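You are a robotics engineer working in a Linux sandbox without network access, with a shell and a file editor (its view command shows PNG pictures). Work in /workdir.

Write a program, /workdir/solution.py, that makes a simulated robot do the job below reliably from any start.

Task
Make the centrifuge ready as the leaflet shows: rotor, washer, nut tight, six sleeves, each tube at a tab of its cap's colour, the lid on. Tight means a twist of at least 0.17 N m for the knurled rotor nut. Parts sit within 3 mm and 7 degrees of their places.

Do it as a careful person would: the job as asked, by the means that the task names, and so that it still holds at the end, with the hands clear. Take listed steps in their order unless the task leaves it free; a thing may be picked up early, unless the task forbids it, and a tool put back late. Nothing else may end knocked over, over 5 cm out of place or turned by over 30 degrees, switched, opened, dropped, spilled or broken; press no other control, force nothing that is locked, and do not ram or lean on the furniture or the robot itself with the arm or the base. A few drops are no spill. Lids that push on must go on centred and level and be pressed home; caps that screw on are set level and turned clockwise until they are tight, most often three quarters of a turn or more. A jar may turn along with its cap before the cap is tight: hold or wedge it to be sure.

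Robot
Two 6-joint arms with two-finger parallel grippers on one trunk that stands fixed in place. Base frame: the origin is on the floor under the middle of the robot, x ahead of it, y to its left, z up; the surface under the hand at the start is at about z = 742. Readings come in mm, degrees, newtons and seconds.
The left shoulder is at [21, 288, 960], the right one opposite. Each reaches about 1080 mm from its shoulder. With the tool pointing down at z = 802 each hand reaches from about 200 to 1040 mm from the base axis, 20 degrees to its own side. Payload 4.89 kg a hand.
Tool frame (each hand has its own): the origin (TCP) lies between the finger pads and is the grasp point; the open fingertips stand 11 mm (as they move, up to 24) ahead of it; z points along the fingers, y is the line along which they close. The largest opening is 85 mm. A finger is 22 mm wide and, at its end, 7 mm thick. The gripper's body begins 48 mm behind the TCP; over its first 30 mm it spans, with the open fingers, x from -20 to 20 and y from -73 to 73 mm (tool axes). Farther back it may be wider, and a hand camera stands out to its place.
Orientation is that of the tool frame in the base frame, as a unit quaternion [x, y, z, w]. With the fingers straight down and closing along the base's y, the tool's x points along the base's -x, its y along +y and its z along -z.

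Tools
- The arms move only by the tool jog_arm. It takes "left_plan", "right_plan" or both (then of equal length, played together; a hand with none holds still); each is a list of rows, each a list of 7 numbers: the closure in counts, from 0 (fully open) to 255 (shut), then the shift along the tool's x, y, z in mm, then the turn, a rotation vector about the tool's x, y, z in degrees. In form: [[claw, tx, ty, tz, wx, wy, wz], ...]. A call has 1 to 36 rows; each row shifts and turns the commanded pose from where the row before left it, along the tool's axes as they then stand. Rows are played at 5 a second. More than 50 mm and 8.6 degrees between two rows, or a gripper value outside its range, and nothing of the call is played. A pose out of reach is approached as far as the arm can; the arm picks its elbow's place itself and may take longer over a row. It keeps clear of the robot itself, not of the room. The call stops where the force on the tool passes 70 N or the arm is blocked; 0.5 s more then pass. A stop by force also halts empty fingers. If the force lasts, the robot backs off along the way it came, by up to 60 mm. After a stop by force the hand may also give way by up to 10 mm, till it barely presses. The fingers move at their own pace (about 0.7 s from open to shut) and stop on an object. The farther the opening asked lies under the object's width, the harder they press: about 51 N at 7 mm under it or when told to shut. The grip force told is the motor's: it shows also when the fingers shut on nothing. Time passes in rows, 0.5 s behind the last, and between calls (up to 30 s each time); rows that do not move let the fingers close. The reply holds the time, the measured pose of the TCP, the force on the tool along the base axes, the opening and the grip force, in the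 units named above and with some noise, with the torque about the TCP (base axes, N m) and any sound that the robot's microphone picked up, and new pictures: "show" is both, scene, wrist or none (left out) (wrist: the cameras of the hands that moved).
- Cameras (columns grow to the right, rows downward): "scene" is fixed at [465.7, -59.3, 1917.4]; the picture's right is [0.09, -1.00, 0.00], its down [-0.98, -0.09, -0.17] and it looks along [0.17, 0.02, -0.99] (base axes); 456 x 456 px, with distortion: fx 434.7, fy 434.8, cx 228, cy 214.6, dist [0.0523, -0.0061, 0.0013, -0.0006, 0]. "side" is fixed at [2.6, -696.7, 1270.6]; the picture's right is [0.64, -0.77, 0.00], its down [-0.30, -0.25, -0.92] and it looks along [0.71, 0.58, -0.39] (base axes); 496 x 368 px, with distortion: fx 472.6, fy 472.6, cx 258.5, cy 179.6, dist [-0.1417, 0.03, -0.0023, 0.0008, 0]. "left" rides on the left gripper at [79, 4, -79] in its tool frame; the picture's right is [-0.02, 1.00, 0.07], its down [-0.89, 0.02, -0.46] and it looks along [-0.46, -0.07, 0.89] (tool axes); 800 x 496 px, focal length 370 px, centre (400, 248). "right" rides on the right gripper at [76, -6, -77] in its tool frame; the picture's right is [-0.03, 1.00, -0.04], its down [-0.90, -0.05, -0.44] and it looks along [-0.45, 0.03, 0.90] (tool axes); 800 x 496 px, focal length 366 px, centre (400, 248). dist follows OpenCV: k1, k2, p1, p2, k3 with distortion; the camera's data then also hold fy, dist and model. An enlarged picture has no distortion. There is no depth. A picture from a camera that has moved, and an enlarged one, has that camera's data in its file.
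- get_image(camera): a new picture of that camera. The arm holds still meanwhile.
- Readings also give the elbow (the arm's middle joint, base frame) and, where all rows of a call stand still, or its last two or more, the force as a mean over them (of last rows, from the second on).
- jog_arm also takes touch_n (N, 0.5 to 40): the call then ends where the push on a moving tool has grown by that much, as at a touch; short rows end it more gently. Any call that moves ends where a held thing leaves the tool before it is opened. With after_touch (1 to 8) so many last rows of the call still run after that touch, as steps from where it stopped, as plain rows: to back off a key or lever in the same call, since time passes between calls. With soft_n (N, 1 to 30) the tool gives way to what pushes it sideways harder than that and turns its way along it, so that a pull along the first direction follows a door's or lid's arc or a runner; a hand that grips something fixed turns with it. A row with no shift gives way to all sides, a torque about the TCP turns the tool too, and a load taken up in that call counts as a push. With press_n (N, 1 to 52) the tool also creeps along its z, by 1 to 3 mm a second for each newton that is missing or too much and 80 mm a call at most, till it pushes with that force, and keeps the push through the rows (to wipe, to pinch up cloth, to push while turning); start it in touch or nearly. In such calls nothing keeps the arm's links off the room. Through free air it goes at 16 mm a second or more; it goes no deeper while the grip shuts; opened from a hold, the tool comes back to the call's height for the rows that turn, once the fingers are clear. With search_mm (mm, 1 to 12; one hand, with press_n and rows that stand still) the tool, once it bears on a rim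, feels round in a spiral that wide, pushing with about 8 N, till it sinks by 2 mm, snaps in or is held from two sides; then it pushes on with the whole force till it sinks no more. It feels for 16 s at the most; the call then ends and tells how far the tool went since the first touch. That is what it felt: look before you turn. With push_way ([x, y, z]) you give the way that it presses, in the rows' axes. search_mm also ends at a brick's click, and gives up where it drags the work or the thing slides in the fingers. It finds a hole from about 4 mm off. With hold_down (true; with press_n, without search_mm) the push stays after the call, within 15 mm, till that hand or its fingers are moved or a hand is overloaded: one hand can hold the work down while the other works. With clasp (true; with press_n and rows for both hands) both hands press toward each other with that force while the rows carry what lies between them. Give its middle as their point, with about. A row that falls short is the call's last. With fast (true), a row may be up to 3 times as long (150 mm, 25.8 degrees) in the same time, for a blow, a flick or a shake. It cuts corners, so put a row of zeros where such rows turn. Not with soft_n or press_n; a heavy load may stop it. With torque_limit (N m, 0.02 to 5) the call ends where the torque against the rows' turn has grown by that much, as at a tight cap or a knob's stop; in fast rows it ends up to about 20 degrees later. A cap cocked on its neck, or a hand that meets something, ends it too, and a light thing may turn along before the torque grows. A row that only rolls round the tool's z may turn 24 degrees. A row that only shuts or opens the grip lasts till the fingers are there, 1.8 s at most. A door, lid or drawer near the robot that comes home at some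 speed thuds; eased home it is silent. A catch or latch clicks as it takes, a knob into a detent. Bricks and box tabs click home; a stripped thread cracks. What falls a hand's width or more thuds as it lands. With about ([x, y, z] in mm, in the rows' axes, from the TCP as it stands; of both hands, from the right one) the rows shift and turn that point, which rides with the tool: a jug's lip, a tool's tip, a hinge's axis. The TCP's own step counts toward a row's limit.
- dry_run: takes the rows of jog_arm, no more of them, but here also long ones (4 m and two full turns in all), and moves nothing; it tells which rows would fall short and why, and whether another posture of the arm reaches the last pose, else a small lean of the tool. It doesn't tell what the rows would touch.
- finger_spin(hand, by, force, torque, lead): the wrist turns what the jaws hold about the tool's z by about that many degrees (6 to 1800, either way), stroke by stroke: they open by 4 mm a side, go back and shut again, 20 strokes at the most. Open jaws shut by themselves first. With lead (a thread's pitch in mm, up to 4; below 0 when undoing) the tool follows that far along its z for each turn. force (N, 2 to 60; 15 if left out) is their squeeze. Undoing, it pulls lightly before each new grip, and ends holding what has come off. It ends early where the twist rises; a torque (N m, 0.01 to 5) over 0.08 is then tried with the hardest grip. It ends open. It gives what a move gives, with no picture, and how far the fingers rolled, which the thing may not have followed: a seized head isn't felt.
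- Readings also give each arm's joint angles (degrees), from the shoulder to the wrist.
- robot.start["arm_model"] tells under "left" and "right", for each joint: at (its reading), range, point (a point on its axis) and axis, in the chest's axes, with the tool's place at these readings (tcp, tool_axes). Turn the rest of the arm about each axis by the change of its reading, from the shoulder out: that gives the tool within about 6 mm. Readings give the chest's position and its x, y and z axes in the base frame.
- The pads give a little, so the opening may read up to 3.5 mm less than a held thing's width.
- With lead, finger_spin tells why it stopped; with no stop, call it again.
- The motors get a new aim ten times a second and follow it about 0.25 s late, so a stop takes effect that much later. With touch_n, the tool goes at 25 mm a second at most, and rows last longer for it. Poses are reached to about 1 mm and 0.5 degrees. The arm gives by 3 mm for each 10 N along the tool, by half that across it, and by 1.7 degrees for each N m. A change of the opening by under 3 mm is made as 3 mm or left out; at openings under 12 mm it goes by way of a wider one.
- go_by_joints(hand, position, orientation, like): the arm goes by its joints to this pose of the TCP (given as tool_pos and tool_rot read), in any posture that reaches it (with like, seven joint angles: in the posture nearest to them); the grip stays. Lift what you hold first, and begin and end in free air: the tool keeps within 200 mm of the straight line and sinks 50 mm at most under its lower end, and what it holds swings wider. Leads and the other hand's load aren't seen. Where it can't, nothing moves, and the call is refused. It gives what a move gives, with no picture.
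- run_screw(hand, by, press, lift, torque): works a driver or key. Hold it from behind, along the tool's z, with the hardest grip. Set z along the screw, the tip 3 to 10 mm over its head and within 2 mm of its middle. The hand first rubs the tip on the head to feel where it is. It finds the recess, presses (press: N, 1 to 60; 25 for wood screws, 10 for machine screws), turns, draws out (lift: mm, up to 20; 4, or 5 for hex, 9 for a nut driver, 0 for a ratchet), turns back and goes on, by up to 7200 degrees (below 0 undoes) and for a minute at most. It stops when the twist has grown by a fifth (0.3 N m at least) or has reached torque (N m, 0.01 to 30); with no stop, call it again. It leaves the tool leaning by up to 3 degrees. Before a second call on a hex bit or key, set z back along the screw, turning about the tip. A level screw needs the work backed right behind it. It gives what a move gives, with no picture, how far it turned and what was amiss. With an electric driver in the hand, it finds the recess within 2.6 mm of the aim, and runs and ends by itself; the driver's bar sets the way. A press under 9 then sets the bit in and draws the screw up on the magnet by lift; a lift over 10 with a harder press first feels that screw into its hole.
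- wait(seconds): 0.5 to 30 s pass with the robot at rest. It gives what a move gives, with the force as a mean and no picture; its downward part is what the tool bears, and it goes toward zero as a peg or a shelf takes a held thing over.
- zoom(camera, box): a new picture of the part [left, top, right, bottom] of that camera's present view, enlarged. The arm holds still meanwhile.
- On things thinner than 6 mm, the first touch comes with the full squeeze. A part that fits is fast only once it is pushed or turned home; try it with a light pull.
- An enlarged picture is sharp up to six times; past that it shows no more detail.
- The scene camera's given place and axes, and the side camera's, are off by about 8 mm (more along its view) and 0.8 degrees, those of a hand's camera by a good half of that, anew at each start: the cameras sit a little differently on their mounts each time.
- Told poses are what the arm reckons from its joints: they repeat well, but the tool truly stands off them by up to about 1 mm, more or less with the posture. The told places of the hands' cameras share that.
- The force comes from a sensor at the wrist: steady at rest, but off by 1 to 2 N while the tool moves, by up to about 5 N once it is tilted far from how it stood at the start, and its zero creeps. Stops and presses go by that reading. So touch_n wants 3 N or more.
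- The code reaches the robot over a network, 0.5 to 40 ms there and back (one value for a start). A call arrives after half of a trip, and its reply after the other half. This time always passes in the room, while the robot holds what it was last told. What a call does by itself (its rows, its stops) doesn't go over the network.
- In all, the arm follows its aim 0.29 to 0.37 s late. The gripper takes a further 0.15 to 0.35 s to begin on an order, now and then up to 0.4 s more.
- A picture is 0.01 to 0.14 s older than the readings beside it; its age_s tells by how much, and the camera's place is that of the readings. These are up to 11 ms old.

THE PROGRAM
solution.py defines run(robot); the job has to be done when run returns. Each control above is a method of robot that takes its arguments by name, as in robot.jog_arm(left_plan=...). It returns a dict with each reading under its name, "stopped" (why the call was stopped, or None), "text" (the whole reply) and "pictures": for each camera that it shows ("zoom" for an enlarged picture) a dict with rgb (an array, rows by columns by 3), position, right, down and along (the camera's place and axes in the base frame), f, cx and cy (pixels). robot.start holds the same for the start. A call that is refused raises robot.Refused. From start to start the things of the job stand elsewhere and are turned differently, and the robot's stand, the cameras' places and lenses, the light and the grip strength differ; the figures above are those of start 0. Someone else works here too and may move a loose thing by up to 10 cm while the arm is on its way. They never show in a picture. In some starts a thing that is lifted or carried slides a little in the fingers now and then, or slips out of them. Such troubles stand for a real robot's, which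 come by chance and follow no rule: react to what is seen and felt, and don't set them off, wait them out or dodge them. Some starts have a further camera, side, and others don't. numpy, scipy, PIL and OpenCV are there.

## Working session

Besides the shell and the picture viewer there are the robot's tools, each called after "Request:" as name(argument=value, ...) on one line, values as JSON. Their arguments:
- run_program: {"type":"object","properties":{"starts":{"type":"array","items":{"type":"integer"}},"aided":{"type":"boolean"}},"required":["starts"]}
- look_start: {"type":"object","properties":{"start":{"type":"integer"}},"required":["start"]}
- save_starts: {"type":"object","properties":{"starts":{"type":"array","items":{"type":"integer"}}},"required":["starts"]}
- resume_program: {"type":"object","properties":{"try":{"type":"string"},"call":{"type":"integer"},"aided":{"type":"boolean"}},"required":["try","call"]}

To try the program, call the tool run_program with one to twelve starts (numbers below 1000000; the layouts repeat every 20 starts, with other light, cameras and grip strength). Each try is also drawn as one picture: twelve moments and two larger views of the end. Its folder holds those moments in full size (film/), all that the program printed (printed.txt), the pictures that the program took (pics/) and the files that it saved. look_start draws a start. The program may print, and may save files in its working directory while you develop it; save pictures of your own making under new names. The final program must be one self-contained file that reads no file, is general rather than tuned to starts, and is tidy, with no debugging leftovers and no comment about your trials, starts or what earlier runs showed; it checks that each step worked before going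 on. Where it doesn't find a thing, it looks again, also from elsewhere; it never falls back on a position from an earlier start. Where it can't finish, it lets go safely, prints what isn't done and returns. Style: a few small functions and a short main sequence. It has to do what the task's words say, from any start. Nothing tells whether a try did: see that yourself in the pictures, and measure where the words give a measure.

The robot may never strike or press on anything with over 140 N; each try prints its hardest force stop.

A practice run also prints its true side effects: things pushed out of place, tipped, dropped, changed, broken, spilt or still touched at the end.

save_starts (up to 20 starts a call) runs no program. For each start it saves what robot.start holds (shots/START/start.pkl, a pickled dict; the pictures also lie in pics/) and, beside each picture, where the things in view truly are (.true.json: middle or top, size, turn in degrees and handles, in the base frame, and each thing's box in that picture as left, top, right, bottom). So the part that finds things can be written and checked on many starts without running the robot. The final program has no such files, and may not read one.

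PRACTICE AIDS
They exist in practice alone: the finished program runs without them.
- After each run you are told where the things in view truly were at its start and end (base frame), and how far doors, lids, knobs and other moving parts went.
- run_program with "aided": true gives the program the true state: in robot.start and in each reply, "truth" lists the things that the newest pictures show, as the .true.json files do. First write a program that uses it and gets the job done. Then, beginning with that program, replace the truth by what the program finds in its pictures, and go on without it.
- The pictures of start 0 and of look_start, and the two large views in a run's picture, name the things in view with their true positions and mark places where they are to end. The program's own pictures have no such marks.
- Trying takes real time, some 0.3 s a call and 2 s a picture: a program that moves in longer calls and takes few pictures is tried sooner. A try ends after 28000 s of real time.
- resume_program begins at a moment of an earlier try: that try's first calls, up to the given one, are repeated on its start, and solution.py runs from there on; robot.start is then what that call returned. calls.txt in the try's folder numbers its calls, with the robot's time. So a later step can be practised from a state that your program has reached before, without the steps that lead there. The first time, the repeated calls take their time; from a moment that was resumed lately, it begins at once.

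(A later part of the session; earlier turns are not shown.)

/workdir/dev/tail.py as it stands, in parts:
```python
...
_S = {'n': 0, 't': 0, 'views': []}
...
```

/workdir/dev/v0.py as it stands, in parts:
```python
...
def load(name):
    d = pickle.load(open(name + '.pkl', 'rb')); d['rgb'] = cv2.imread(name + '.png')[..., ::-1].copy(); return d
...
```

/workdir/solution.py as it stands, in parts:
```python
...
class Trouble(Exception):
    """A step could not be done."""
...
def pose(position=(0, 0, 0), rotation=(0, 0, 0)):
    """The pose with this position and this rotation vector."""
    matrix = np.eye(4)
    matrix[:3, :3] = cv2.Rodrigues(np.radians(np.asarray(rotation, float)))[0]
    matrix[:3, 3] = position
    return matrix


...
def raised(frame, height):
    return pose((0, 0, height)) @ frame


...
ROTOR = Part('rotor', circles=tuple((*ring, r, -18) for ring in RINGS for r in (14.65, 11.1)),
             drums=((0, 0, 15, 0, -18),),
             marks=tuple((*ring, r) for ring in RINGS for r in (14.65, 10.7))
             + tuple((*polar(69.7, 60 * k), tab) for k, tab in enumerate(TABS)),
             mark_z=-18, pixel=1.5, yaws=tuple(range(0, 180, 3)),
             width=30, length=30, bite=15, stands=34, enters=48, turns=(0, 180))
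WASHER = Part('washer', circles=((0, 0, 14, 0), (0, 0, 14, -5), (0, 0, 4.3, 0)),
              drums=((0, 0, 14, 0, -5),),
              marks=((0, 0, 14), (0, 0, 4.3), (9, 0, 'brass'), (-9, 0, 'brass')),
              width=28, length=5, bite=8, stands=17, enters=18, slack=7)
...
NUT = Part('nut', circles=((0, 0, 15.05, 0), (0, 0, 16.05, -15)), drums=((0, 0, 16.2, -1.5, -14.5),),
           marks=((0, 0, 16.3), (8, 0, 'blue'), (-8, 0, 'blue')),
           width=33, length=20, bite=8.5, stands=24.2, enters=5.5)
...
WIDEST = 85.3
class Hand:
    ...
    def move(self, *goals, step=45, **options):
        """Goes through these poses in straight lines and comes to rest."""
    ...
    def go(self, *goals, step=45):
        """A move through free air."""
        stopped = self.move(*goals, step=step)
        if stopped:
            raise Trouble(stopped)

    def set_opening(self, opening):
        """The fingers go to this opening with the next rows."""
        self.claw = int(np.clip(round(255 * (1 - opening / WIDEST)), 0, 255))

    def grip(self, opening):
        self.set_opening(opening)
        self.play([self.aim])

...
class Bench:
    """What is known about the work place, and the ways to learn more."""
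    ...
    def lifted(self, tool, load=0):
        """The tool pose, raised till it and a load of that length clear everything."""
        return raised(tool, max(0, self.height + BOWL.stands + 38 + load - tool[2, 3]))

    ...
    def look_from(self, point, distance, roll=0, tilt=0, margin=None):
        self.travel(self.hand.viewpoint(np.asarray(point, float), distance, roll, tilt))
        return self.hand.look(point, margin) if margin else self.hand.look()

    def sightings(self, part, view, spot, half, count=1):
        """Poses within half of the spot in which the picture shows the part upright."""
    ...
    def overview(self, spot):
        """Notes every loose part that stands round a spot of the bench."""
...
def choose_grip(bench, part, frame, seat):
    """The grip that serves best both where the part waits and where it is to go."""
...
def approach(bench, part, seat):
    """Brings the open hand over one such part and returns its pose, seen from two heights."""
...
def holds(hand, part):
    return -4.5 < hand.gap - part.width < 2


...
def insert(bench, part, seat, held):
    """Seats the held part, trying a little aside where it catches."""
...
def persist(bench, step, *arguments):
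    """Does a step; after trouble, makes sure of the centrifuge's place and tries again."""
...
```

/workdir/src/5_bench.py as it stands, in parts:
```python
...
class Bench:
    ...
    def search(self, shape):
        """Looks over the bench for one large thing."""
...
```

```bash
cd /workdir && grep -v TRUTH runs/015_start41/printed.txt | sed -n 1,125p | cut -c1-230
```

```text
    #1 3s l 11  [ 429.9  519.2 1071.8] l[-0.1  0.1] y0.1 F[-0.3, -0.5, 0.2] T[0.07, -0.04, -0.02] gap 85.3 j7 -35.5 
    #2 4s r 3  [ 690.7 -303.1 1057.5] l[-0.1  0. ] y-1.0 F[-0.3, -0.3, 0.5] T[0.03, -0.06, 0.01] gap 85.3 j7 -0.6 
  sightings(rotor, v3) -> ([ 757.1 -236.6  787.9] l[-0.2 -0.5] y105.7)
    #4 6s r 5  [ 641.1 -249.2  993.2] l[-21.6  -1.4] y4.0 F[0.0, -0.1, -0.5] T[0.01, -0.08, 0.05] gap 85.3 j7 -0.4 
  best_fit(rotor, (v5)) -> ([ 753.4 -237.2  786.2] l[-0.1 -0.5] y106.0, 0.86)
    #6 11s r 17  [ 754.1 -229.8  946.5] l[ 0.1 -0.1] y-106.0 F[-0.6, 0.1, -0.2] T[-0.04, -0.1, 0.0] gap 85.3 j7 110.6 
  best_fit(rotor, (v7)) -> ([ 759.6 -227.5  789. ] l[-0.3  0.4] y105.8, 0.92)
    #8 15s r 17  [ 811.8 -236.9  937.3] l[21.3  1.3] y4.1 F[-0.3, -0.5, 1.0] T[0.07, -0.03, -0.04] gap 85.3 j7 -0.4 
  best_fit(rotor, (v9)) -> ([ 758.8 -237.2  790.6] l[-0.1 -0.2] y105.6, 0.91)
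    #10 19s r 17  [ 763.2 -239.9  946.4] l[0.1 0.1] y114.1 F[0.2, 0.0, 0.4] T[-0.01, 0.01, 0.02] gap 85.3 j7 -110.4 
  best_fit(rotor, (v11)) -> ([ 766.1 -237.7  788.9] l[0.5 0.1] y105.8, 0.91)
    #12 24s r 16  [ 752.1 -241.   947. ] l[-0.1  0.1] y4.0 F[-0.2, -0.4, 0.0] T[0.04, -0.05, 0.01] gap 85.3 j7 -0.3 
  best_fit(rotor, (v13)) -> ([ 755.6 -237.2  788.9] l[-0.1 -0.4] y105.8, 0.86)
  correct_mount(rotor) -> ([ 761.  -233.8  781.3] l[0.1 0.1] y106.3, 0.09)
  mount [3.58 2.14 9.4 ] [ 0.1  -0.04 -0.64]
    #14 27s r 11  [ 678.8   57.5 1184. ] l[-3.5 -2. ] y28.5 F[-0.2, -0.3, -0.5] T[0.03, -0.05, 0.01] gap 85.3 j7 -0.7 
  sightings(centrifuge, v15) -> ([670.6  27.  899.7] l[ 0.2 -0.2] y0.0)
    #16 30s r 10  [ 667.6   19.8 1013.3] l[-4.7 -2.2] y86.4 F[-0.1, -0.1, 0.4] T[0.0, -0.02, 0.02] gap 85.3 j7 -60.6 
    #19 32s r 10  [ 661.7   13.9 1012.2] l[-4.3 -2.1] y26.0 F[0.0, 0.3, -0.3] T[-0.06, -0.02, 0.0] gap 85.3 j7 -0.7 
    #22 35s r 10  [ 654.1   15.8 1011.6] l[-4.4 -2.3] y-34.3 F[0.1, 0.1, 0.0] T[-0.03, -0.01, 0.03] gap 85.3 j7 59.9 
  best_fit(spindle, (v18, v21, v24)) -> ([670.7  27.  899.7] l[0. 0.] y71.5, 0.74)
    #25 38s r 10  [ 537.  -292.1 1076.7] l[-0.1 -0. ] y0.1 F[-0.2, 0.2, -0.1] T[-0.04, -0.03, -0.02] gap 85.3 j7 -0.8 
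  sightings(rotor, v26) -> ([ 762.1 -233.7  780. ] l[0.3 0. ] y106.3)
  sightings(washer, v26) -> ([ 811.2 -350.6  764.1] l[ 0.1 -0.1] y0.0)
  sightings(nut, v26) -> ([ 726.8 -344.6  772.5] l[-0.1  0. ] y-0.0)
  sightings(sleeve, v26) -> ([ 588.4 -308.8  818.9] l[ 0. -0.] y0.0, [ 596.8 -394.7  819.3] l[ 0.1 -0.1] y0.0, [ 576.4 -180.1  818.8] l[ 0.2 -0. ] y0.0, [ 580.6 -223.   819. ] l[ 0.1 -0. ] y0.0, [ 592.4 -351.8  819.3] l[-0.  -0.1]
  sightings(red tube, v26) -> ([ 539.8 -313.6  838.8] l[-0.3  0.1] y0.0, [ 543.9 -356.6  838.9] l[-0.2  0. ] y0.0)
  sightings(yellow tube, v26) -> ([ 531.5 -227.8  839.2] l[-0.3 -0.2] y-0.0, [ 547.5 -399.1  839.6] l[-0.1 -0.1] y0.0)
  sightings(purple tube, v26) -> ([ 527.4 -184.9  839.4] l[-0. -0.] y0.0, [ 535.8 -270.6  839. ] l[-0.5  0.1] y0.0)
    #27 42s r 6  [ 706.6 -291.5 1076.5] l[-0.   0.1] y0.1 F[-0.8, -0.1, 0.2] T[0.0, -0.12, 0.0] gap 85.3 j7 -0.6 
  sightings(rotor, v28) -> ([ 761.7 -233.8  780. ] l[ 0.1 -0.1] y106.3)
  sightings(washer, v28) -> ([ 811.6 -350.6  763.9] l[ 0.1 -0. ] y0.0)
  sightings(nut, v28) -> ([ 727.  -344.8  772.4] l[-0.1  0.1] y0.0)
  sightings(sleeve, v28) -> ([ 716.3 -327.   819.9] l[-0.  0.] y0.0)
  sightings(red tube, v28) -> ([ 721.2 -189.3  839.3] l[ 0. -0.] y-0.0, [ 751.3 -298.7  839.4] l[ 0. -0.] y0.0)
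put_in(rotor, [  0.   0. -18.] l[0. 0.] y0.0) ... #28 42s
  choose_grip(rotor, [ 761.7 -233.8  780. ] l[ 0.1 -0.1] y106.3) -> [-0.   0.   8.5] l[ 0. -0.] y165.0
    #29 46s r 14  [ 761.4 -233.5  937.5] l[0.2 0. ] y91.3 F[-0.1, -0.1, 0.6] T[0.0, -0.03, 0.01] gap 39.4 j7 -87.0 
  sightings(rotor, v30) -> ([ 761.3 -233.9  781.2] l[0.2 0. ] y106.3)
    #31 48s r 4  [ 761.2 -233.5  832.7] l[0.2 0. ] y91.2 F[-0.6, -0.2, 0.5] T[0.03, -0.1, 0.0] gap 39.4 j7 -87.0 
  best_fit(rotor, (v30, v32)) -> ([ 761.3 -233.9  781.1] l[0.1 0. ] y106.3, 0.89)
  approach(rotor) -> [ 761.3 -233.9  781.1] l[0.1 0. ] y106.3
  choose_grip(rotor, [ 761.3 -233.9  781.1] l[0.1 0. ] y106.3) -> [-0.   0.   8.5] l[ 0. -0.] y165.0
    #33 50s r 3  [ 761.3 -234.2  807.4] l[0.2 0. ] y91.2 F[-0.2, -0.1, 0.5] T[0.01, -0.03, 0.01] gap 39.4 j7 -87.0 
    #34 51s r 5 {'touch_n': 10} [ 760.4 -234.1  790.3] l[0.2 0. ] y91.2 F[0.0, 0.2, 0.8] T[-0.02, -0.02, 0.0] gap 39.4 j7 -87.0 
    #35 52s r 1  [ 761.5 -234.3  790. ] l[0.2 0. ] y91.2 F[0.5, 0.1, 0.8] T[-0.01, 0.01, 0.0] gap 29.9 j7 -87.0 
    #36 54s r 5  [ 761.4 -234.2  820.1] l[0.2 0. ] y91.2 F[-0.4, -0.4, -2.4] T[0.05, -0.07, -0.01] gap 29.9 j7 -87.0 
  pick(rotor) -> [-0.4  0.1  8.9] l[-0.  0.] y164.9
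    #37 57s r 12  [670.3  26.3 967.9] l[ 0.1 -0.1] y58.5 F[-0.1, -0.4, -1.7] T[0.05, -0.03, 0.0] gap 29.6 j7 -32.6 
  best_fit(centrifuge, (v38)) -> ([670.5  27.  899.5] l[0. 0.] y73.6, 0.76)
  best_fit(rotor, (v38)) -> ([670.8  26.5 958.5] l[ 0.2 -0.1] y73.8, 0.32)
  best_fit(rotor, (v38)) -> ([668.8  24.8 958.6] l[0.9 1.2] y74.4, 0.41)
  line_up(rotor) -> [-0.4 -0.3  9.4] l[-0.  -0.1] y164.7
    #39 60s r 3  [670.2  26.7 943. ] l[ 0.1 -0.1] y58.6 F[-0.2, -0.1, -1.0] T[0.01, -0.05, 0.01] gap 29.6 j7 -32.6 
    #40 63s r 15 {'touch_n': 12} [670.2  26.6 916. ] l[-0.  -0.2] y58.6 F[-0.2, 0.1, 0.9] T[-0.03, -0.02, 0.0] gap 29.6 j7 -32.5 ["stopped in row 11 (right hand): the force on the tool changed by as much as was asked; the commande
  lower(rotor) -> False
    #41 64s r 4  [669.4  27.5 967.2] l[-0.1  0.5] y58.0 F[0.1, -0.3, -2.1] T[0.04, 0.0, -0.01] gap 29.6 j7 -31.8 
  best_fit(centrifuge, (v42)) -> ([670.7  26.8 899.6] l[0. 0.] y73.6, 0.76)
  best_fit(rotor, (v42)) -> ([670.5  27.7 957.7] l[0.4 0.8] y73.1, 0.35)
  best_fit(rotor, (v42)) -> ([669.1  26.4 955.2] l[-1.5 -4.3] y75.6, 0.45)
  line_up(rotor) -> [-0.8 -0.8  9.5] l[-0.6 -0.3] y164.9
    #43 67s r 3  [669.1  26.9 942.8] l[-0.7 -0.1] y58.6 F[-0.1, 0.2, -1.2] T[-0.03, -0.02, 0.02] gap 29.6 j7 -32.4 
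    #44 70s r 15 {'touch_n': 12} [669.7  26.6 915.7] l[-0.7 -0.1] y58.4 F[0.0, 0.0, 1.7] T[0.02, -0.03, -0.03] gap 29.6 j7 -32.4 ["stopped in row 11 (right hand): the force on the tool changed by as much as was asked; the commande
  lower(rotor) -> False
    #45 71s r 4  [669.4  26.1 967.5] l[-0.7 -0.5] y58.4 F[-0.4, -0.1, -1.7] T[0.02, -0.08, 0.0] gap 29.6 j7 -32.6 
  best_fit(centrifuge, (v46)) -> ([670.6  27.1 899.5] l[0. 0.] y73.6, 0.77)
  best_fit(rotor, (v46)) -> ([670.5  26.8 957.8] l[-0.1 -0.2] y73.7, 0.32)
  best_fit(rotor, (v46)) -> ([672.   30.1 957.3] l[0.3 3.5] y73.9, 0.40)
  line_up(rotor) -> [-1.  -0.5  9.7] l[-0.7 -0.4] y164.7
    #47 74s r 3  [669.5  26.7 943.4] l[-0.7 -0.7] y59.5 F[-0.4, 0.2, -1.4] T[-0.03, -0.05, 0.02] gap 29.6 j7 -33.6 
    #48 76s r 15 {'touch_n': 12} [669.9  26.9 916. ] l[-0.7 -0.7] y59.5 F[-1.0, 0.0, 1.4] T[0.0, -0.1, -0.02] gap 29.6 j7 -33.5 ["stopped in row 11 (right hand): the force on the tool changed by as much as was asked; the commanded
  lower(rotor) -> False
    #49 78s r 4  [669.6  26.7 967.4] l[-0.7 -0.1] y58.4 F[-0.3, 0.3, -2.4] T[-0.04, -0.05, -0.01] gap 29.6 j7 -32.4 
  best_fit(centrifuge, (v50)) -> ([670.7  27.  899.5] l[0. 0.] y73.6, 0.76)
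  best_fit(rotor, (v50)) -> ([671.   27.3 957.3] l[0.2 0.3] y73.8, 0.34)
  best_fit(rotor, (v50)) -> ([670.9  25.8 953.2] l[ 1.2 -2.7] y75.8, 0.41)
  line_up(rotor) -> [-1.2 -0.8 10.1] l[-0.9 -0.5] y164.6
    #51 81s r 3  [668.4  25.9 943.8] l[-0.8 -0. ] y57.0 F[-0.4, -0.2, -1.0] T[0.02, -0.06, 0.01] gap 29.6 j7 -30.9 
    #52 83s r 15 {'touch_n': 12} [669.2  26.4 915.3] l[-1.2 -0.4] y56.7 F[-0.3, -0.8, 1.9] T[0.02, -0.06, -0.11] gap 29.6 j7 -30.7 ["stopped in row 11 (right hand): the force on the tool changed by as much as was asked; the comman
  lower(rotor) -> False
    #53 85s r 4  [668.6  25.4 967.5] l[-0.6 -0.6] y58.2 F[-0.7, 0.2, -2.2] T[-0.05, -0.11, 0.0] gap 29.6 j7 -32.2 
  best_fit(centrifuge, (v54)) -> ([670.4  27.1 899.7] l[0. 0.] y73.6, 0.77)
  best_fit(rotor, (v54)) -> ([670.1  26.7 956.8] l[0.4 0.4] y73.4, 0.31)
  best_fit(rotor, (v54)) -> ([670.5  28.8 957. ] l[-2.3  0.6] y73.9, 0.41)
  line_up(rotor) -> [-1.7 -0.5 10.8] l[-1.4 -0.3] y164.8
    #55 88s r 3  [668.8  25.7 944.5] l[-0.6 -1.2] y59.9 F[-0.4, -0.2, -1.3] T[0.02, -0.05, 0.0] gap 29.6 j7 -34.1 
    #56 90s r 15 {'touch_n': 12} [669.7  25.6 915.9] l[-0.7 -1.2] y59.7 F[-0.6, 0.1, 2.1] T[-0.01, -0.04, -0.01] gap 29.6 j7 -34.1 ["stopped in row 11 (right hand): the force on the tool changed by as much as was asked; the comman
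  lower(rotor) -> False
    #57 92s r 4  [668.3  25.6 967.3] l[-0.7 -0.6] y58.7 F[0.0, -0.2, -2.0] T[0.04, 0.01, 0.01] gap 29.6 j7 -32.8 
  best_fit(centrifuge, (v58)) -> ([670.6  27.  899.6] l[0. 0.] y73.6, 0.77)
  best_fit(rotor, (v58)) -> ([670.   27.  956.3] l[0.4 0.6] y73.9, 0.32)
  best_fit(rotor, (v58)) -> ([667.2  24.2 958. ] l[-0.4 -0.8] y74.9, 0.40)
  line_up(rotor) -> [-1.9 -0.7 11. ] l[-1.7 -0.3] y164.8
    #59 95s r 3  [667.3  25.9 944.4] l[-1.3 -1.1] y57.1 F[-0.5, 0.2, -1.5] T[-0.04, -0.08, 0.01] gap 29.6 j7 -31.3 
    #60 97s r 15 {'touch_n': 12} [669.   25.7 914.8] l[-1.5 -1.2] y57.0 F[4.6, -0.5, -3.2] T[0.17, -0.03, -0.1] gap 29.6 j7 -31.2 ["stopped in row 11 (right hand): the force on the tool changed by as much as was asked; the command
  lower(rotor) -> False
    #61 99s r 4  [668.2  26.  968.5] l[-0.7 -1.4] y58.6 F[-0.2, -0.3, -2.2] T[0.04, -0.04, 0.01] gap 29.6 j7 -32.9 
  best_fit(centrifuge, (v62)) -> ([670.5  27.2 899.7] l[0. 0.] y73.6, 0.71)
  best_fit(rotor, (v62)) -> ([670.   27.5 957.5] l[0.6 0.2] y73.5, 0.31)
  best_fit(rotor, (v62)) -> ([666.8  24.9 960.1] l[-0.3 -1. ] y74.4, 0.39)
  line_up(rotor) -> [-1.9 -0.8 11. ] l[-2.  -0.2] y165.1
    #63 102s r 3  [668.2  24.9 945.5] l[-0.6 -1.5] y60.1 F[0.0, -0.1, -1.5] T[0.02, 0.01, 0.01] gap 29.6 j7 -34.4 
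    #64 104s r 15 {'touch_n': 12} [669.2  25.1 915.7] l[-1.1 -1.6] y59.9 F[0.3, 0.2, 1.3] T[-0.02, -0.06, -0.02] gap 29.6 j7 -34.3 ["stopped in row 11 (right hand): the force on the tool changed by as much as was asked; the comman
  lower(rotor) -> False
TROUBLE the rotor does not go in
    #65 108s r 14  [ 761.2 -233.9  819.7] l[ 0. -0.] y91.3 F[-0.2, -0.4, -1.5] T[0.06, -0.04, 0.0] gap 29.6 j7 -87.1 
    #66 110s r 7 {'touch_n': 8} [ 761.4 -234.2  790.3] l[0.1 0.1] y91.3 F[-0.3, -0.1, 0.5] T[-0.01, -0.02, 0.01] gap 29.6 j7 -87.1 
    #67 111s r 1  [ 761.6 -234.2  789.4] l[0.1 0.1] y91.3 F[-0.1, -0.5, 0.6] T[0.08, -0.04, 0.01] gap 38.8 j7 -87.1 
    #68 113s r 5  [ 762.3 -234.1  957.5] l[0.1 0.1] y91.3 F[-0.2, -0.1, -0.3] T[0.01, -0.05, -0.01] gap 38.8 j7 -87.1 
    #69 116s r 5  [ 776.9 -247.   952.1] l[0.2 0. ] y114.7 F[-0.5, -0.1, 0.1] T[0.01, -0.09, 0.0] gap 85.3 j7 -111.6 
    #71 122s r 30  [ 759.1 -214.1  952.4] l[0.1 0.1] y-105.9 F[0.3, -0.1, -0.2] T[0.02, 0.03, 0.01] gap 85.3 j7 111.7 
    #73 126s r 16  [ 744.3 -243.2  952.2] l[-0.1 -0.1] y4.4 F[0.1, 0.1, 0.4] T[-0.01, 0.0, 0.0] gap 85.3 j7 -0.9 
    #75 128s r 5  [ 707.8 -246.5 1077. ] l[-0.1 -0.1] y4.4 F[0.3, 0.1, -0.6] T[-0.01, 0.02, 0.0] gap 85.3 j7 -0.9 
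  sightings(rotor, v76) -> ([ 762.  -233.3  779.7] l[ 0.  -0.1] y111.4)
  sightings(washer, v76) -> ([ 811.9 -350.5  763.6] l[ 0.1 -0.1] y0.0)
  sightings(nut, v76) -> ([ 727.  -344.4  772.6] l[-0.1  0.1] y-0.0)
  sightings(sleeve, v76) -> ([ 717.4 -320.8  820.1] l[0.  0.1] y0.0)
  sightings(red tube, v76) -> ([ 718.  -182.   839.9] l[-0.  0.] y-0.0)
    #77 132s r 9  [ 672.4   19.2 1038. ] l[ 0.1 -0.2] y25.9 F[0.1, -0.6, 0.3] T[0.08, -0.01, 0.01] gap 85.3 j7 -0.6 
  best_fit(centrifuge, (v78)) -> ([670.2  27.2 899.6] l[0. 0.] y73.6, 0.95)
put_in(rotor, [  0.   0. -18.] l[0. 0.] y0.0) ... #78 132s
  choose_grip(rotor, [ 762.  -233.3  779.7] l[ 0.  -0.1] y111.4) -> [0.  0.  8.5] l[-0. -0.] y75.0
    #79 134s r 9  [ 762.  -233.7  937.8] l[-0.1 -0.3] y6.7 F[-0.4, 0.5, 0.3] T[-0.08, -0.07, 0.0] gap 40.1 j7 -2.4 
  sightings(rotor, v80) -> ([ 761.3 -233.7  781.1] l[ 0.  -0.1] y111.3)
    #81 136s r 4  [ 762.2 -233.3  833.4] l[ 0.  -0.2] y6.7 F[-0.2, 0.0, 0.7] T[0.01, -0.04, 0.02] gap 40.1 j7 -2.4 
```

```bash
cd /workdir && grep -n "TRUTH.*rotor \[" runs/015_start41/printed.txt | head -12 | cut -c1-200; echo; for s in 20 35 42 43 44 45 46 47 48; do grep -A8 "pick(rotor)" runs/015_start$s/printed.txt | grep -E "pick|line_up|best_fit.rotor" | cut -c1-130; done; cat dev/slides.py
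```

```text
48:      TRUTH #36 six-armed rotor [ 761. -233.  797.] tilt 0 yaw -74.0 inhand [-1.21  0.31 23.1 ]
51:      TRUTH #37 six-armed rotor [671.  27. 944.] tilt 0 yaw -102.0 inhand [-0.94 -0.27 23.9 ]
57:      TRUTH #39 six-armed rotor [670.  28. 919.] tilt 0 yaw -102.0 inhand [-0.98  0.81 24.  ]
59:      TRUTH #40 six-armed rotor [671.  28. 892.] tilt 0 yaw -102.0 inhand [-1.55  0.03 24.  ]
86:      TRUTH #53 six-armed rotor [669.  27. 944.] tilt 2 yaw -102.0 inhand [-1.24  0.58 23.52]
92:      TRUTH #55 six-armed rotor [670.  27. 921.] tilt 2 yaw -100.0 inhand [-1.18 -0.4  23.53]
101:      TRUTH #59 six-armed rotor [668.  27. 921.] tilt 3 yaw -103.0 inhand [-0.62  0.22 23.43]
105:      TRUTH #61 six-armed rotor [669.  27. 946.] tilt 3 yaw -102.0 inhand [-0.66 -0.23 22.53]
148:      TRUTH #89 six-armed rotor [672.  28. 919.] tilt 0 yaw -106.0 inhand [ 0.12  0.06 22.9 ]
150:      TRUTH #90 six-armed rotor [671.  28. 867.] tilt 0 yaw -107.0 inhand [ 0.35  0.16 22.8 ]

  pick(rotor) -> [0.4 0.4 8.7] l[ 0.1 -0.1] y105.2
  best_fit(rotor, (v38)) -> ([772.4 -42.1 953. ] l[-0.4  0.2] y101.2, 0.80)
  best_fit(rotor, (v38)) -> ([772.4 -42.1 953. ] l[-0.5  0.2] y101.2, 0.80)
  line_up(rotor) -> [-0.1  0.8  9.3] l[0.4 0. ] y105.1
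  pick(rotor) -> [ 0.3 -0.5  8.8] l[-0.1 -0.1] y165.0
  best_fit(rotor, (v38)) -> ([532.3 123.  945.9] l[0.4 0.1] y80.4, 0.80)
  best_fit(rotor, (v38)) -> ([532.3 123.  945.9] l[0.5 0.1] y80.4, 0.80)
  line_up(rotor) -> [ 0.7 -0.4  8.7] l[-0.4 -0.3] y164.8
  pick(rotor) -> [0.7 0.2 8.8] l[-0.2 -0. ] y90.0
  best_fit(rotor, (v38)) -> ([756.   50.3 956.9] l[ 0.1 -0.2] y114.4, 0.82)
  best_fit(rotor, (v38)) -> ([756.   50.3 957. ] l[ 0.2 -0.2] y114.4, 0.82)
  line_up(rotor) -> [ 0.9 -0.7  8.8] l[-0.2 -0.1] y90.1
  pick(rotor) -> [ 0.4  0.4 10.5] l[-12.1   0.2] y104.6
  best_fit(rotor, (v38)) -> ([796.1 132.6 956.7] l[-0.2 -0.2] y99.0, 0.79)
  best_fit(rotor, (v38)) -> ([796.1 132.6 956.7] l[-0.3 -0.2] y99.0, 0.79)
  line_up(rotor) -> [-0.1  0.1 11.2] l[-11.7   0.1] y104.5
  pick(rotor) -> [ 0.2 -0.   8.9] l[-0.1  0.1] y59.9
  best_fit(rotor, (v38)) -> ([773.9 -58.3 957. ] l[ 0.1 -0.2] y94.1, 0.79)
  best_fit(rotor, (v38)) -> ([773.9 -58.3 957. ] l[ 0.1 -0.2] y94.0, 0.79)
  line_up(rotor) -> [ 0.3 -0.2  8.7] l[-0.3 -0. ] y59.8
  pick(rotor) -> [ 0.3 -0.4  8.7] l[-0.1  0.2] y75.2
  best_fit(rotor, (v38)) -> ([663.1   1.  953.5] l[-0.1  0.1] y72.2, 0.82)
  best_fit(rotor, (v38)) -> ([663.1   1.  953.5] l[-0.1  0.2] y72.2, 0.82)
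  line_up(rotor) -> [0.8 0.6 8.7] l[-0.   0.4] y75.1
  pick(rotor) -> [0.4 0.1 8.6] l[-0.3 -0. ] y105.1
  best_fit(rotor, (v38)) -> ([745.4  27.6 951.9] l[ 0.3 -0.3] y112.5, 0.79)
  best_fit(rotor, (v38)) -> ([745.4  27.6 951.9] l[ 0.3 -0.3] y112.5, 0.80)
  line_up(rotor) -> [ 0.1 -0.1  8.1] l[-0.5 -0.2] y105.0
  pick(rotor) -> [0.4 0.2 8.7] l[-0.1 -0.2] y-179.9
  best_fit(rotor, (v38)) -> ([730.3 -17.4 953. ] l[ 0.2 -0.3] y3.6, 0.81)
  best_fit(rotor, (v38)) -> ([730.4 -17.4 953. ] l[ 0.2 -0.3] y3.6, 0.81)
  line_up(rotor) -> [0.3 0.1 8.6] l[-0.2 -0.3] y-180.0
  pick(rotor) -> [0.1 0.2 8.5] l[0. 0.] y60.1
  best_fit(rotor, (v38)) -> ([ 564.9 -114.9  945.7] l[0.5 0.3] y70.9, 0.77)
  best_fit(rotor, (v38)) -> ([ 564.9 -114.9  945.7] l[0.5 0.3] y70.9, 0.77)
  line_up(rotor) -> [-0.   1.4  8.7] l[0.1 0.4] y60.1
import sys, re, glob, numpy as np
np.set_printoptions(precision=2, suppress=True, linewidth=200)
D={}; S={}
for d in sorted(sum([glob.glob('/workdir/runs/%s*' % a) for a in sys.argv[1:]], [])):
    p=None
    for l in open(d + '/printed.txt'):
        m=re.match(r'  (pick|line_up)\((.*)\) -> \[(.*?)\] l\[(.*?)\]',l)
        if m:
            v=np.array((m[3]+' '+m[4]).split(),float); k=m[2].split()[-1]
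            if m[1]=='pick': p=v
            elif p is not None:
                D.setdefault(k,[]).append(v-p)
                if abs(v-p).max()>1.8: print(d[-11:],m[2],v-p)
                p=v
        m=re.match(r'  best_fit\((.*?), \(v\d+(, v\d+)?\)\) -> .*, (\S+)\)',l)
        if m and p is not None: S.setdefault((m[1].split()[-1],bool(m[2])),[]).append(float(m[3]))
for k,v in D.items(): print(k,len(v),np.mean(v,0),np.std(v,0))
for k,v in S.items(): print(k,len(v),np.percentile(v,[0,2,10,50,90]))
```

```bash
cd /workdir && grep -n "lower(sleeve) -> False" runs/015_start48/printed.txt; awk '/^put_in\(sleeve/{n++} n==3' runs/015_start48/printed.txt | cut -c1-250 | head -50
```

```text
308:  lower(sleeve) -> False
put_in(sleeve, [-25.   43.3 -22. ] l[0. 0.] y0.0) ... #203 368s
  choose_grip(sleeve, [ 455.  -522.7  806.5] l[0.  0.1] y-0.0) -> [-0.  0. 12.] l[ 0. -0.] y120.0
    #204 371s r 12  [ 454.1 -522.2  925.2] l[-0.1  0.1] y-59.8 F[-0.4, 0.2, 0.1] T[-0.02, -0.06, 0.0] gap 34.0 j7 26.1 
  sightings(sleeve, v205) -> ([ 456.6 -521.8  807.9] l[0.4 0.1] y-0.0)
    #206 372s r 3  [ 454.9 -522.5  863.7] l[-0.1  0.1] y-59.8 F[-0.2, 0.5, 0.1] T[-0.07, -0.03, 0.01] gap 34.0 j7 26.1 
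  best_fit(sleeve, (v205, v207)) -> ([ 456.8 -521.8  807.7] l[ 0.5 -0. ] y-0.0, 0.78)
  approach(sleeve) -> [ 456.8 -521.8  807.7] l[ 0.5 -0. ] y-0.0
  choose_grip(sleeve, [ 456.8 -521.8  807.7] l[ 0.5 -0. ] y-0.0) -> [-0.  0. 12.] l[ 0. -0.] y120.0
    #208 374s r 3  [ 456.3 -522.   834.6] l[ 0.3 -0.2] y-59.9 F[0.0, -0.1, 0.1] T[0.01, -0.01, 0.01] gap 34.0 j7 26.4 
    #209 375s r 4 {'touch_n': 10} [ 456.8 -522.1  820. ] l[0.5 0.2] y-59.9 F[0.2, 0.2, 0.4] T[-0.03, 0.03, 0.0] gap 34.0 j7 26.7 
    #210 376s r 1  [ 456.9 -522.2  820. ] l[0.5 0.2] y-59.9 F[-0.1, 0.4, 0.4] T[-0.05, -0.04, 0.01] gap 24.8 j7 26.7 
    #211 378s r 6  [ 456.7 -522.2  869.1] l[0.5 0.2] y-59.9 F[-0.3, -0.1, -0.3] T[0.02, -0.05, -0.01] gap 24.8 j7 26.7 
      TRUTH #211 tube sleeve [ 457. -524.  823.] tilt 0 yaw -64.0 inhand [-1.76 -0.19 46.1 ]
  pick(sleeve) -> [ 0.4  0.2 12.3] l[-0.2 -0.2] y120.1
    #212 382s r 15  [ 515.6 -125.7  992.1] l[-0.3 -0.1] y25.0 F[-0.4, 0.4, 0.0] T[-0.05, -0.06, 0.01] gap 24.8 j7 -6.4 
      TRUTH #212 tube sleeve [ 517. -125.  946.] tilt 0 yaw 21.0 inhand [-1.29  0.1  46.11]
  best_fit(centrifuge, (v213)) -> ([ 563.6 -116.5  887.5] l[0. 0.] y70.7, 0.73)
  best_fit(sleeve, (v213, v214)) -> ([ 514.9 -124.7  979.8] l[-0.3 -0.1] y84.9, 0.85)
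  best_fit(sleeve, (v214)) -> ([ 515.2 -124.6  979.4] l[-0.7 -0.3] y84.8, 0.85)
  line_up(sleeve) -> [ 0.3  1.3 12.3] l[ 0. -0.] y120.1
    #215 384s r 4  [ 516.5 -126.9  935.8] l[ 0.2 -0.3] y25.4 F[0.1, 0.3, -0.1] T[-0.04, 0.02, 0.01] gap 24.8 j7 -7.2 
      TRUTH #215 tube sleeve [ 518. -126.  890.] tilt 0 yaw 21.0 inhand [-1.77 -0.12 45.8 ]
    #216 386s r 16 {'touch_n': 5} [ 516.1 -126.8  920.3] l[ 0.2 -0.3] y25.4 F[-0.5, 0.1, -0.7] T[0.01, -0.03, 0.0] gap 24.8 j7 -7.1 ["stopped in row 6 (right hand): the force on the tool changed by as much as was asked; the commanded pose now lies on
      TRUTH #216 tube sleeve [ 518. -126.  874.] tilt 0 yaw 21.0 inhand [-2.09 -0.38 46.3 ]
  lower(sleeve) -> False
    #217 388s r 4  [ 515.3 -126.4  992.7] l[0.  0.5] y25.9 F[-0.2, 0.0, -0.5] T[0.01, -0.04, -0.02] gap 24.8 j7 -7.2 
  best_fit(centrifuge, (v218)) -> ([ 563.4 -116.5  887.7] l[0. 0.] y71.4, 0.71)
  best_fit(sleeve, (v218, v219)) -> ([ 514.3 -125.7  980.5] l[-0.1  0.4] y85.8, 0.87)
  best_fit(sleeve, (v219)) -> ([ 514.5 -125.6  980.1] l[-0.4  0.3] y85.8, 0.88)
  line_up(sleeve) -> [ 0.5  1.2 12.2] l[0.1 0. ] y120.1
    #220 390s r 4  [ 515.3 -127.6  936.1] l[0.  0.5] y26.8 F[0.2, 0.3, 0.0] T[-0.05, 0.01, 0.01] gap 24.8 j7 -8.3 
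    #221 394s r 17 {'touch_n': 5} [ 515.6 -127.4  877.8] l[0.  0.5] y26.8 F[-0.5, 0.5, 1.3] T[-0.06, -0.09, 0.0] gap 24.8 j7 -8.3 ["stopped in row 17 (right hand): the force on the tool changed by as much as was asked; the commanded pose now lies on 
      TRUTH #221 tube sleeve [581. -69. 832.] tilt 1 yaw 15.0
      TRUTH #221 tube sleeve [ 517. -127.  832.] tilt 0 yaw 23.0 inhand [-1.6   0.06 45.8 ]
  lower(sleeve) -> True
    #222 395s r 1  [ 515.6 -127.5  877.7] l[0.  0.5] y26.8 F[-0.5, 0.4, 0.2] T[-0.06, -0.08, 0.0] gap 34.4 j7 -8.3 
    #223 396s r 3  [ 515.8 -127.5  943.8] l[0.  0.5] y26.8 F[-0.2, 0.4, -0.1] T[-0.07, -0.03, -0.01] gap 34.4 j7 -8.3 
  best_fit(sleeve, (v224)) -> ([ 514.8 -126.4  865.2] l[-0.9  0.1] y71.4, 0.80)
  seated(sleeve) -> True
take_over() ... #224 396s
```

```bash
cd /workdir && cat > dev/inh.py <<'EOF'
# estimated in-hand pose against the truth, and true slides
import sys, re, glob, numpy as np
np.set_printoptions(precision=1, suppress=True, linewidth=200)
MID = dict(rotor=15, washer=2.5, sleeve=34, tube=44, lid=42, nut=10)
E = {}
for d in sorted(sum([glob.glob('/workdir/runs/%s*' % a) for a in sys.argv[1:]], [])):
    t = t0 = None; yaw = 0; k = None
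    for l in open(d + '/printed.txt'):
        m = re.match(r'put_in\((.*?),', l)
        if m: k = m[1].split()[-1]; t = None
        m = re.match(r'    #(\d+) .* y(\S+) F.* gap (\S+)', l)
        if m: yaw = float(m[2]); n = m[1]; gap = m[3]
        m = re.search(r'TRUTH #\d+ (.*?) \[.*?\] tilt (\S+) yaw (\S+) inhand \[(.*)\]', l)
        if m and k and m[1].endswith(k):
            v = np.array(m[4].split(), float)
            if abs(v[1]) < 6: t = np.r_[v, float(m[2]), float(m[3]) - yaw]
        m = re.match(r'  (pick|line_up)\((.*)\) -> \[(.*?)\] l\[(.*?)\]', l)
        if m:
            p = np.array(m[3].split(), float); ln = np.radians(np.array(m[4].split(), float)); z = np.r_[ln, -np.sqrt(1 - ln @ ln)]
            c = p - MID[k] * z
            if m[1] == 'pick': t0, c0, g0 = t, c, gap
            elif t is not None and t0 is not None:
                dt = t - t0; dt[4] = (dt[4] + 180) % 360 - 180; e = (c - c0) - dt[:3]
                E.setdefault(k, []).append(np.r_[c - t[:3], c0 - t0[:3]])
                if abs(dt[:3]).max() > 2 or abs(dt[3]) > 2 or abs(e).max() > 2 or (k == 'rotor' and abs(dt[4]) > 2): print(d[-11:], '#' + n, m[2], 'true slide', dt, 'estimated', c - c0, 'gap', g0, gap)
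                t0, c0, g0 = t, c, gap
for k, v in E.items(): print(k, len(v), np.mean(v, 0), np.std(v, 0).round(2).tolist())
EOF
python dev/inh.py 015
```

```text
015_start41 #37 rotor true slide [ 0.3 -0.6  0.8  0.   4.7] estimated [ 0.  -0.4  0.5] gap 29.9 29.6
015_start41 #391 yellow tube true slide [ 0.5  0.7  2.4  1.  -1. ] estimated [ 0.8 -0.1  1.2] gap 15.6 15.6
015_start42 #323 purple tube true slide [ 0.2  0.6 -0.4  2.   0.2] estimated [-3.  -0.5  2.6] gap 15.6 15.6
015_start43 #166 sleeve true slide [ 0.3 -0.9 -2.6  0.  -1.5] estimated [-0.7 -1.  -2.2] gap 24.5 24.5
015_start43 #198 sleeve true slide [ 0.1 -0.2 -4.8  2.  -1.7] estimated [-0.5  0.5 -5.5] gap 24.5 24.5
015_start48 #299 yellow tube true slide [-0.5  0.3 -0.  -1.   0. ] estimated [0.4 1.8 3.8] gap 15.5 15.5
rotor 16 [ 0.2 -0.2  0.7  0.3 -0.2  0.4] [0.56, 0.61, 1.26, 0.59, 0.42, 1.06]
washer 10 [ 0.  -0.1  0.1  0.1  0.1  0.1] [0.64, 0.57, 0.85, 0.53, 0.37, 1.12]
sleeve 61 [ 0.3  0.2 -0.2  0.4  0.  -0.1] [0.85, 0.77, 0.8, 0.72, 0.49, 0.88]
tube 60 [-0.1  0.1  0.1  0.3 -0.1 -0.1] [0.79, 0.65, 1.34, 0.87, 0.56, 1.14]
lid 10 [ 0.   0.1 -1.9 -0.2  0.3 -1.6] [0.23, 0.4, 0.82, 0.61, 0.45, 0.49]
```

```bash
cd /workdir
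cat > dev/exp_drop.py <<'EOF'


def run(robot):
    bench = Bench(robot)
    persist(bench, get_bearings)
    rng = np.random.default_rng(int(abs(bench.machine[1, 3]) * 100))
    hand = bench.hand
    bench.overview(bench.last_find[:2, 3] * 0 + [f for p, f in bench.loose if p is ROTOR][0][:2, 3] + (-170, -50))
    jobs = [(p, f) for p, f in bench.loose if p in (WASHER, NUT)] + [(p, f) for p, f in bench.loose if p not in (WASHER, NUT, ROTOR)]
    for part, frame in jobs:
        for rep in range(5 if part in (WASHER, NUT) else 1):
            try:
                bench.loose.insert(0, (part, frame))
                seat = pose((0, 0, 20))
                frame = approach(bench, part, seat)
                tool = frame @ choose_grip(bench, part, frame, seat)
                hand.go(raised(tool, 45), raised(tool, part.bite + 3))
                if hand.move(tool, step=5, touch_n=10): raise Trouble('touch')
                hand.grip(0)
                if not holds(hand, part): raise Trouble('missed')
                h = rng.uniform(20, 65)
                hand.go(raised(hand.pose, h), step=10)
                hand.grip(part.width + 6)
                hand.go(bench.lifted(hand.pose, 30))
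                hand.set_opening(WIDEST)
                at = (*frame[:2, 3], bench.height + 20)
                view = bench.look_from(at, 270, 0)
                key = part.name.split()[-1]
                near = sorted([t for t in _S['truths'][max(_S['truths'])] if t['name'].endswith(key) and (key != 'tube' or part.name[:3] == t['name'][:3])], key=lambda t: norm(np.array(t['centre'][:2]) - frame[:2, 3]))
                t = near[0] if near else None
                print('DROP', part.name, 'h %.0f' % h, 'v%d' % view.n, t and (np.array(t['centre']) - (*frame[:2, 3], bench.height)).round(0), t and t.get('tilt'))
                if not t or t['tilt'] > 6 or abs(t['centre'][2] - (frame[2, 3] - part.length / 2)) > 3:
                    for roll in -110, 110:
                        bench.look_from(at, 270, roll)
                    break
            except Trouble:
                hand.grip(part.width + 9)
                hand.go(bench.lifted(hand.pose, 30))
                break
EOF
cat src/*.py dev/exp_drop.py dev/tail.py > solution.py; python -c "import solution"; python - <<'EOF'
import pickle
t=pickle.load(open('/workdir/runs/015_start41/truths.pkl','rb'))
for x in t[26]: print(x)
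EOF
```

```text
{'name': 'benchtop centrifuge', 'centre': [677.0, 26.0, 824.0], 'size': [274.0, 287.0, 152.0], 'yaw': 73.0, 'tilt': 0, 'foot_top_z': [748.0, 900.0]}
{'name': 'six-armed rotor', 'centre': [761.0, -233.0, 767.0], 'size': [150.0, 137.0, 30.0], 'yaw': -74.0, 'tilt': 0, 'foot_top_z': [752.0, 782.0]}
{'name': 'rotor washer', 'centre': [812.0, -350.0, 762.0], 'size': [28.0, 27.0, 5.0], 'yaw': 94.0, 'tilt': 0, 'foot_top_z': [759.0, 764.0]}
{'name': 'tube sleeve', 'centre': [576.0, -180.0, 786.0], 'size': [26.0, 24.0, 68.0], 'yaw': -155.0, 'tilt': 0, 'foot_top_z': [752.0, 820.0]}
{'name': 'red-capped sample tube', 'centre': [540.0, -313.0, 796.0], 'size': [16.0, 16.0, 88.0], 'yaw': 59.0, 'tilt': 0, 'foot_top_z': [752.0, 840.0]}
{'name': 'tube sleeve', 'centre': [580.0, -223.0, 786.0], 'size': [26.0, 24.0, 68.0], 'yaw': -143.0, 'tilt': 0, 'foot_top_z': [752.0, 820.0]}
{'name': 'yellow-capped sample tube', 'centre': [532.0, -227.0, 796.0], 'size': [16.0, 16.0, 88.0], 'yaw': 43.0, 'tilt': 0, 'foot_top_z': [752.0, 840.0]}
{'name': 'tube sleeve', 'centre': [585.0, -265.0, 786.0], 'size': [26.0, 24.0, 68.0], 'yaw': 85.0, 'tilt': 0, 'foot_top_z': [752.0, 820.0]}
{'name': 'purple-capped sample tube', 'centre': [528.0, -185.0, 796.0], 'size': [16.0, 16.0, 88.0], 'yaw': 107.0, 'tilt': 0, 'foot_top_z': [752.0, 840.0]}
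{'name': 'tube sleeve', 'centre': [589.0, -308.0, 786.0], 'size': [26.0, 24.0, 68.0], 'yaw': -97.0, 'tilt': 0, 'foot_top_z': [752.0, 820.0]}
{'name': 'red-capped sample tube', 'centre': [544.0, -356.0, 796.0], 'size': [16.0, 16.0, 88.0], 'yaw': 29.0, 'tilt': 0, 'foot_top_z': [752.0, 840.0]}
{'name': 'tube sleeve', 'centre': [593.0, -351.0, 786.0], 'size': [26.0, 24.0, 68.0], 'yaw': 43.0, 'tilt': 0, 'foot_top_z': [752.0, 820.0]}
{'name': 'yellow-capped sample tube', 'centre': [548.0, -399.0, 796.0], 'size': [16.0, 16.0, 88.0], 'yaw': 121.0, 'tilt': 0, 'foot_top_z': [752.0, 840.0]}
{'name': 'tube sleeve', 'centre': [597.0, -394.0, 786.0], 'size': [26.0, 24.0, 68.0], 'yaw': 136.0, 'tilt': 0, 'foot_top_z': [752.0, 820.0]}
{'name': 'purple-capped sample tube', 'centre': [536.0, -270.0, 796.0], 'size': [16.0, 16.0, 88.0], 'yaw': -131.0, 'tilt': 0, 'foot_top_z': [752.0, 840.0]}
{'name': 'domed centrifuge lid', 'centre': [646.0, 380.0, 790.0], 'size': [256.0, 256.0, 84.0], 'yaw': -9.0, 'tilt': 0, 'foot_top_z': [748.0, 832.0]}
```

```bash
cd /workdir && python - <<'EOF'
s=open('dev/exp_drop.py').read()
s=s.replace("                if not t or t['tilt']","                if part is NUT and bench.sightings(part, view, at, 60): continue\n                if not t or t['tilt']")
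open('dev/exp_drop.py','w').write(s)
EOF
cat src/*.py dev/exp_drop.py dev/tail.py > solution.py; python -c "import solution"
```

```text
(no output)
```

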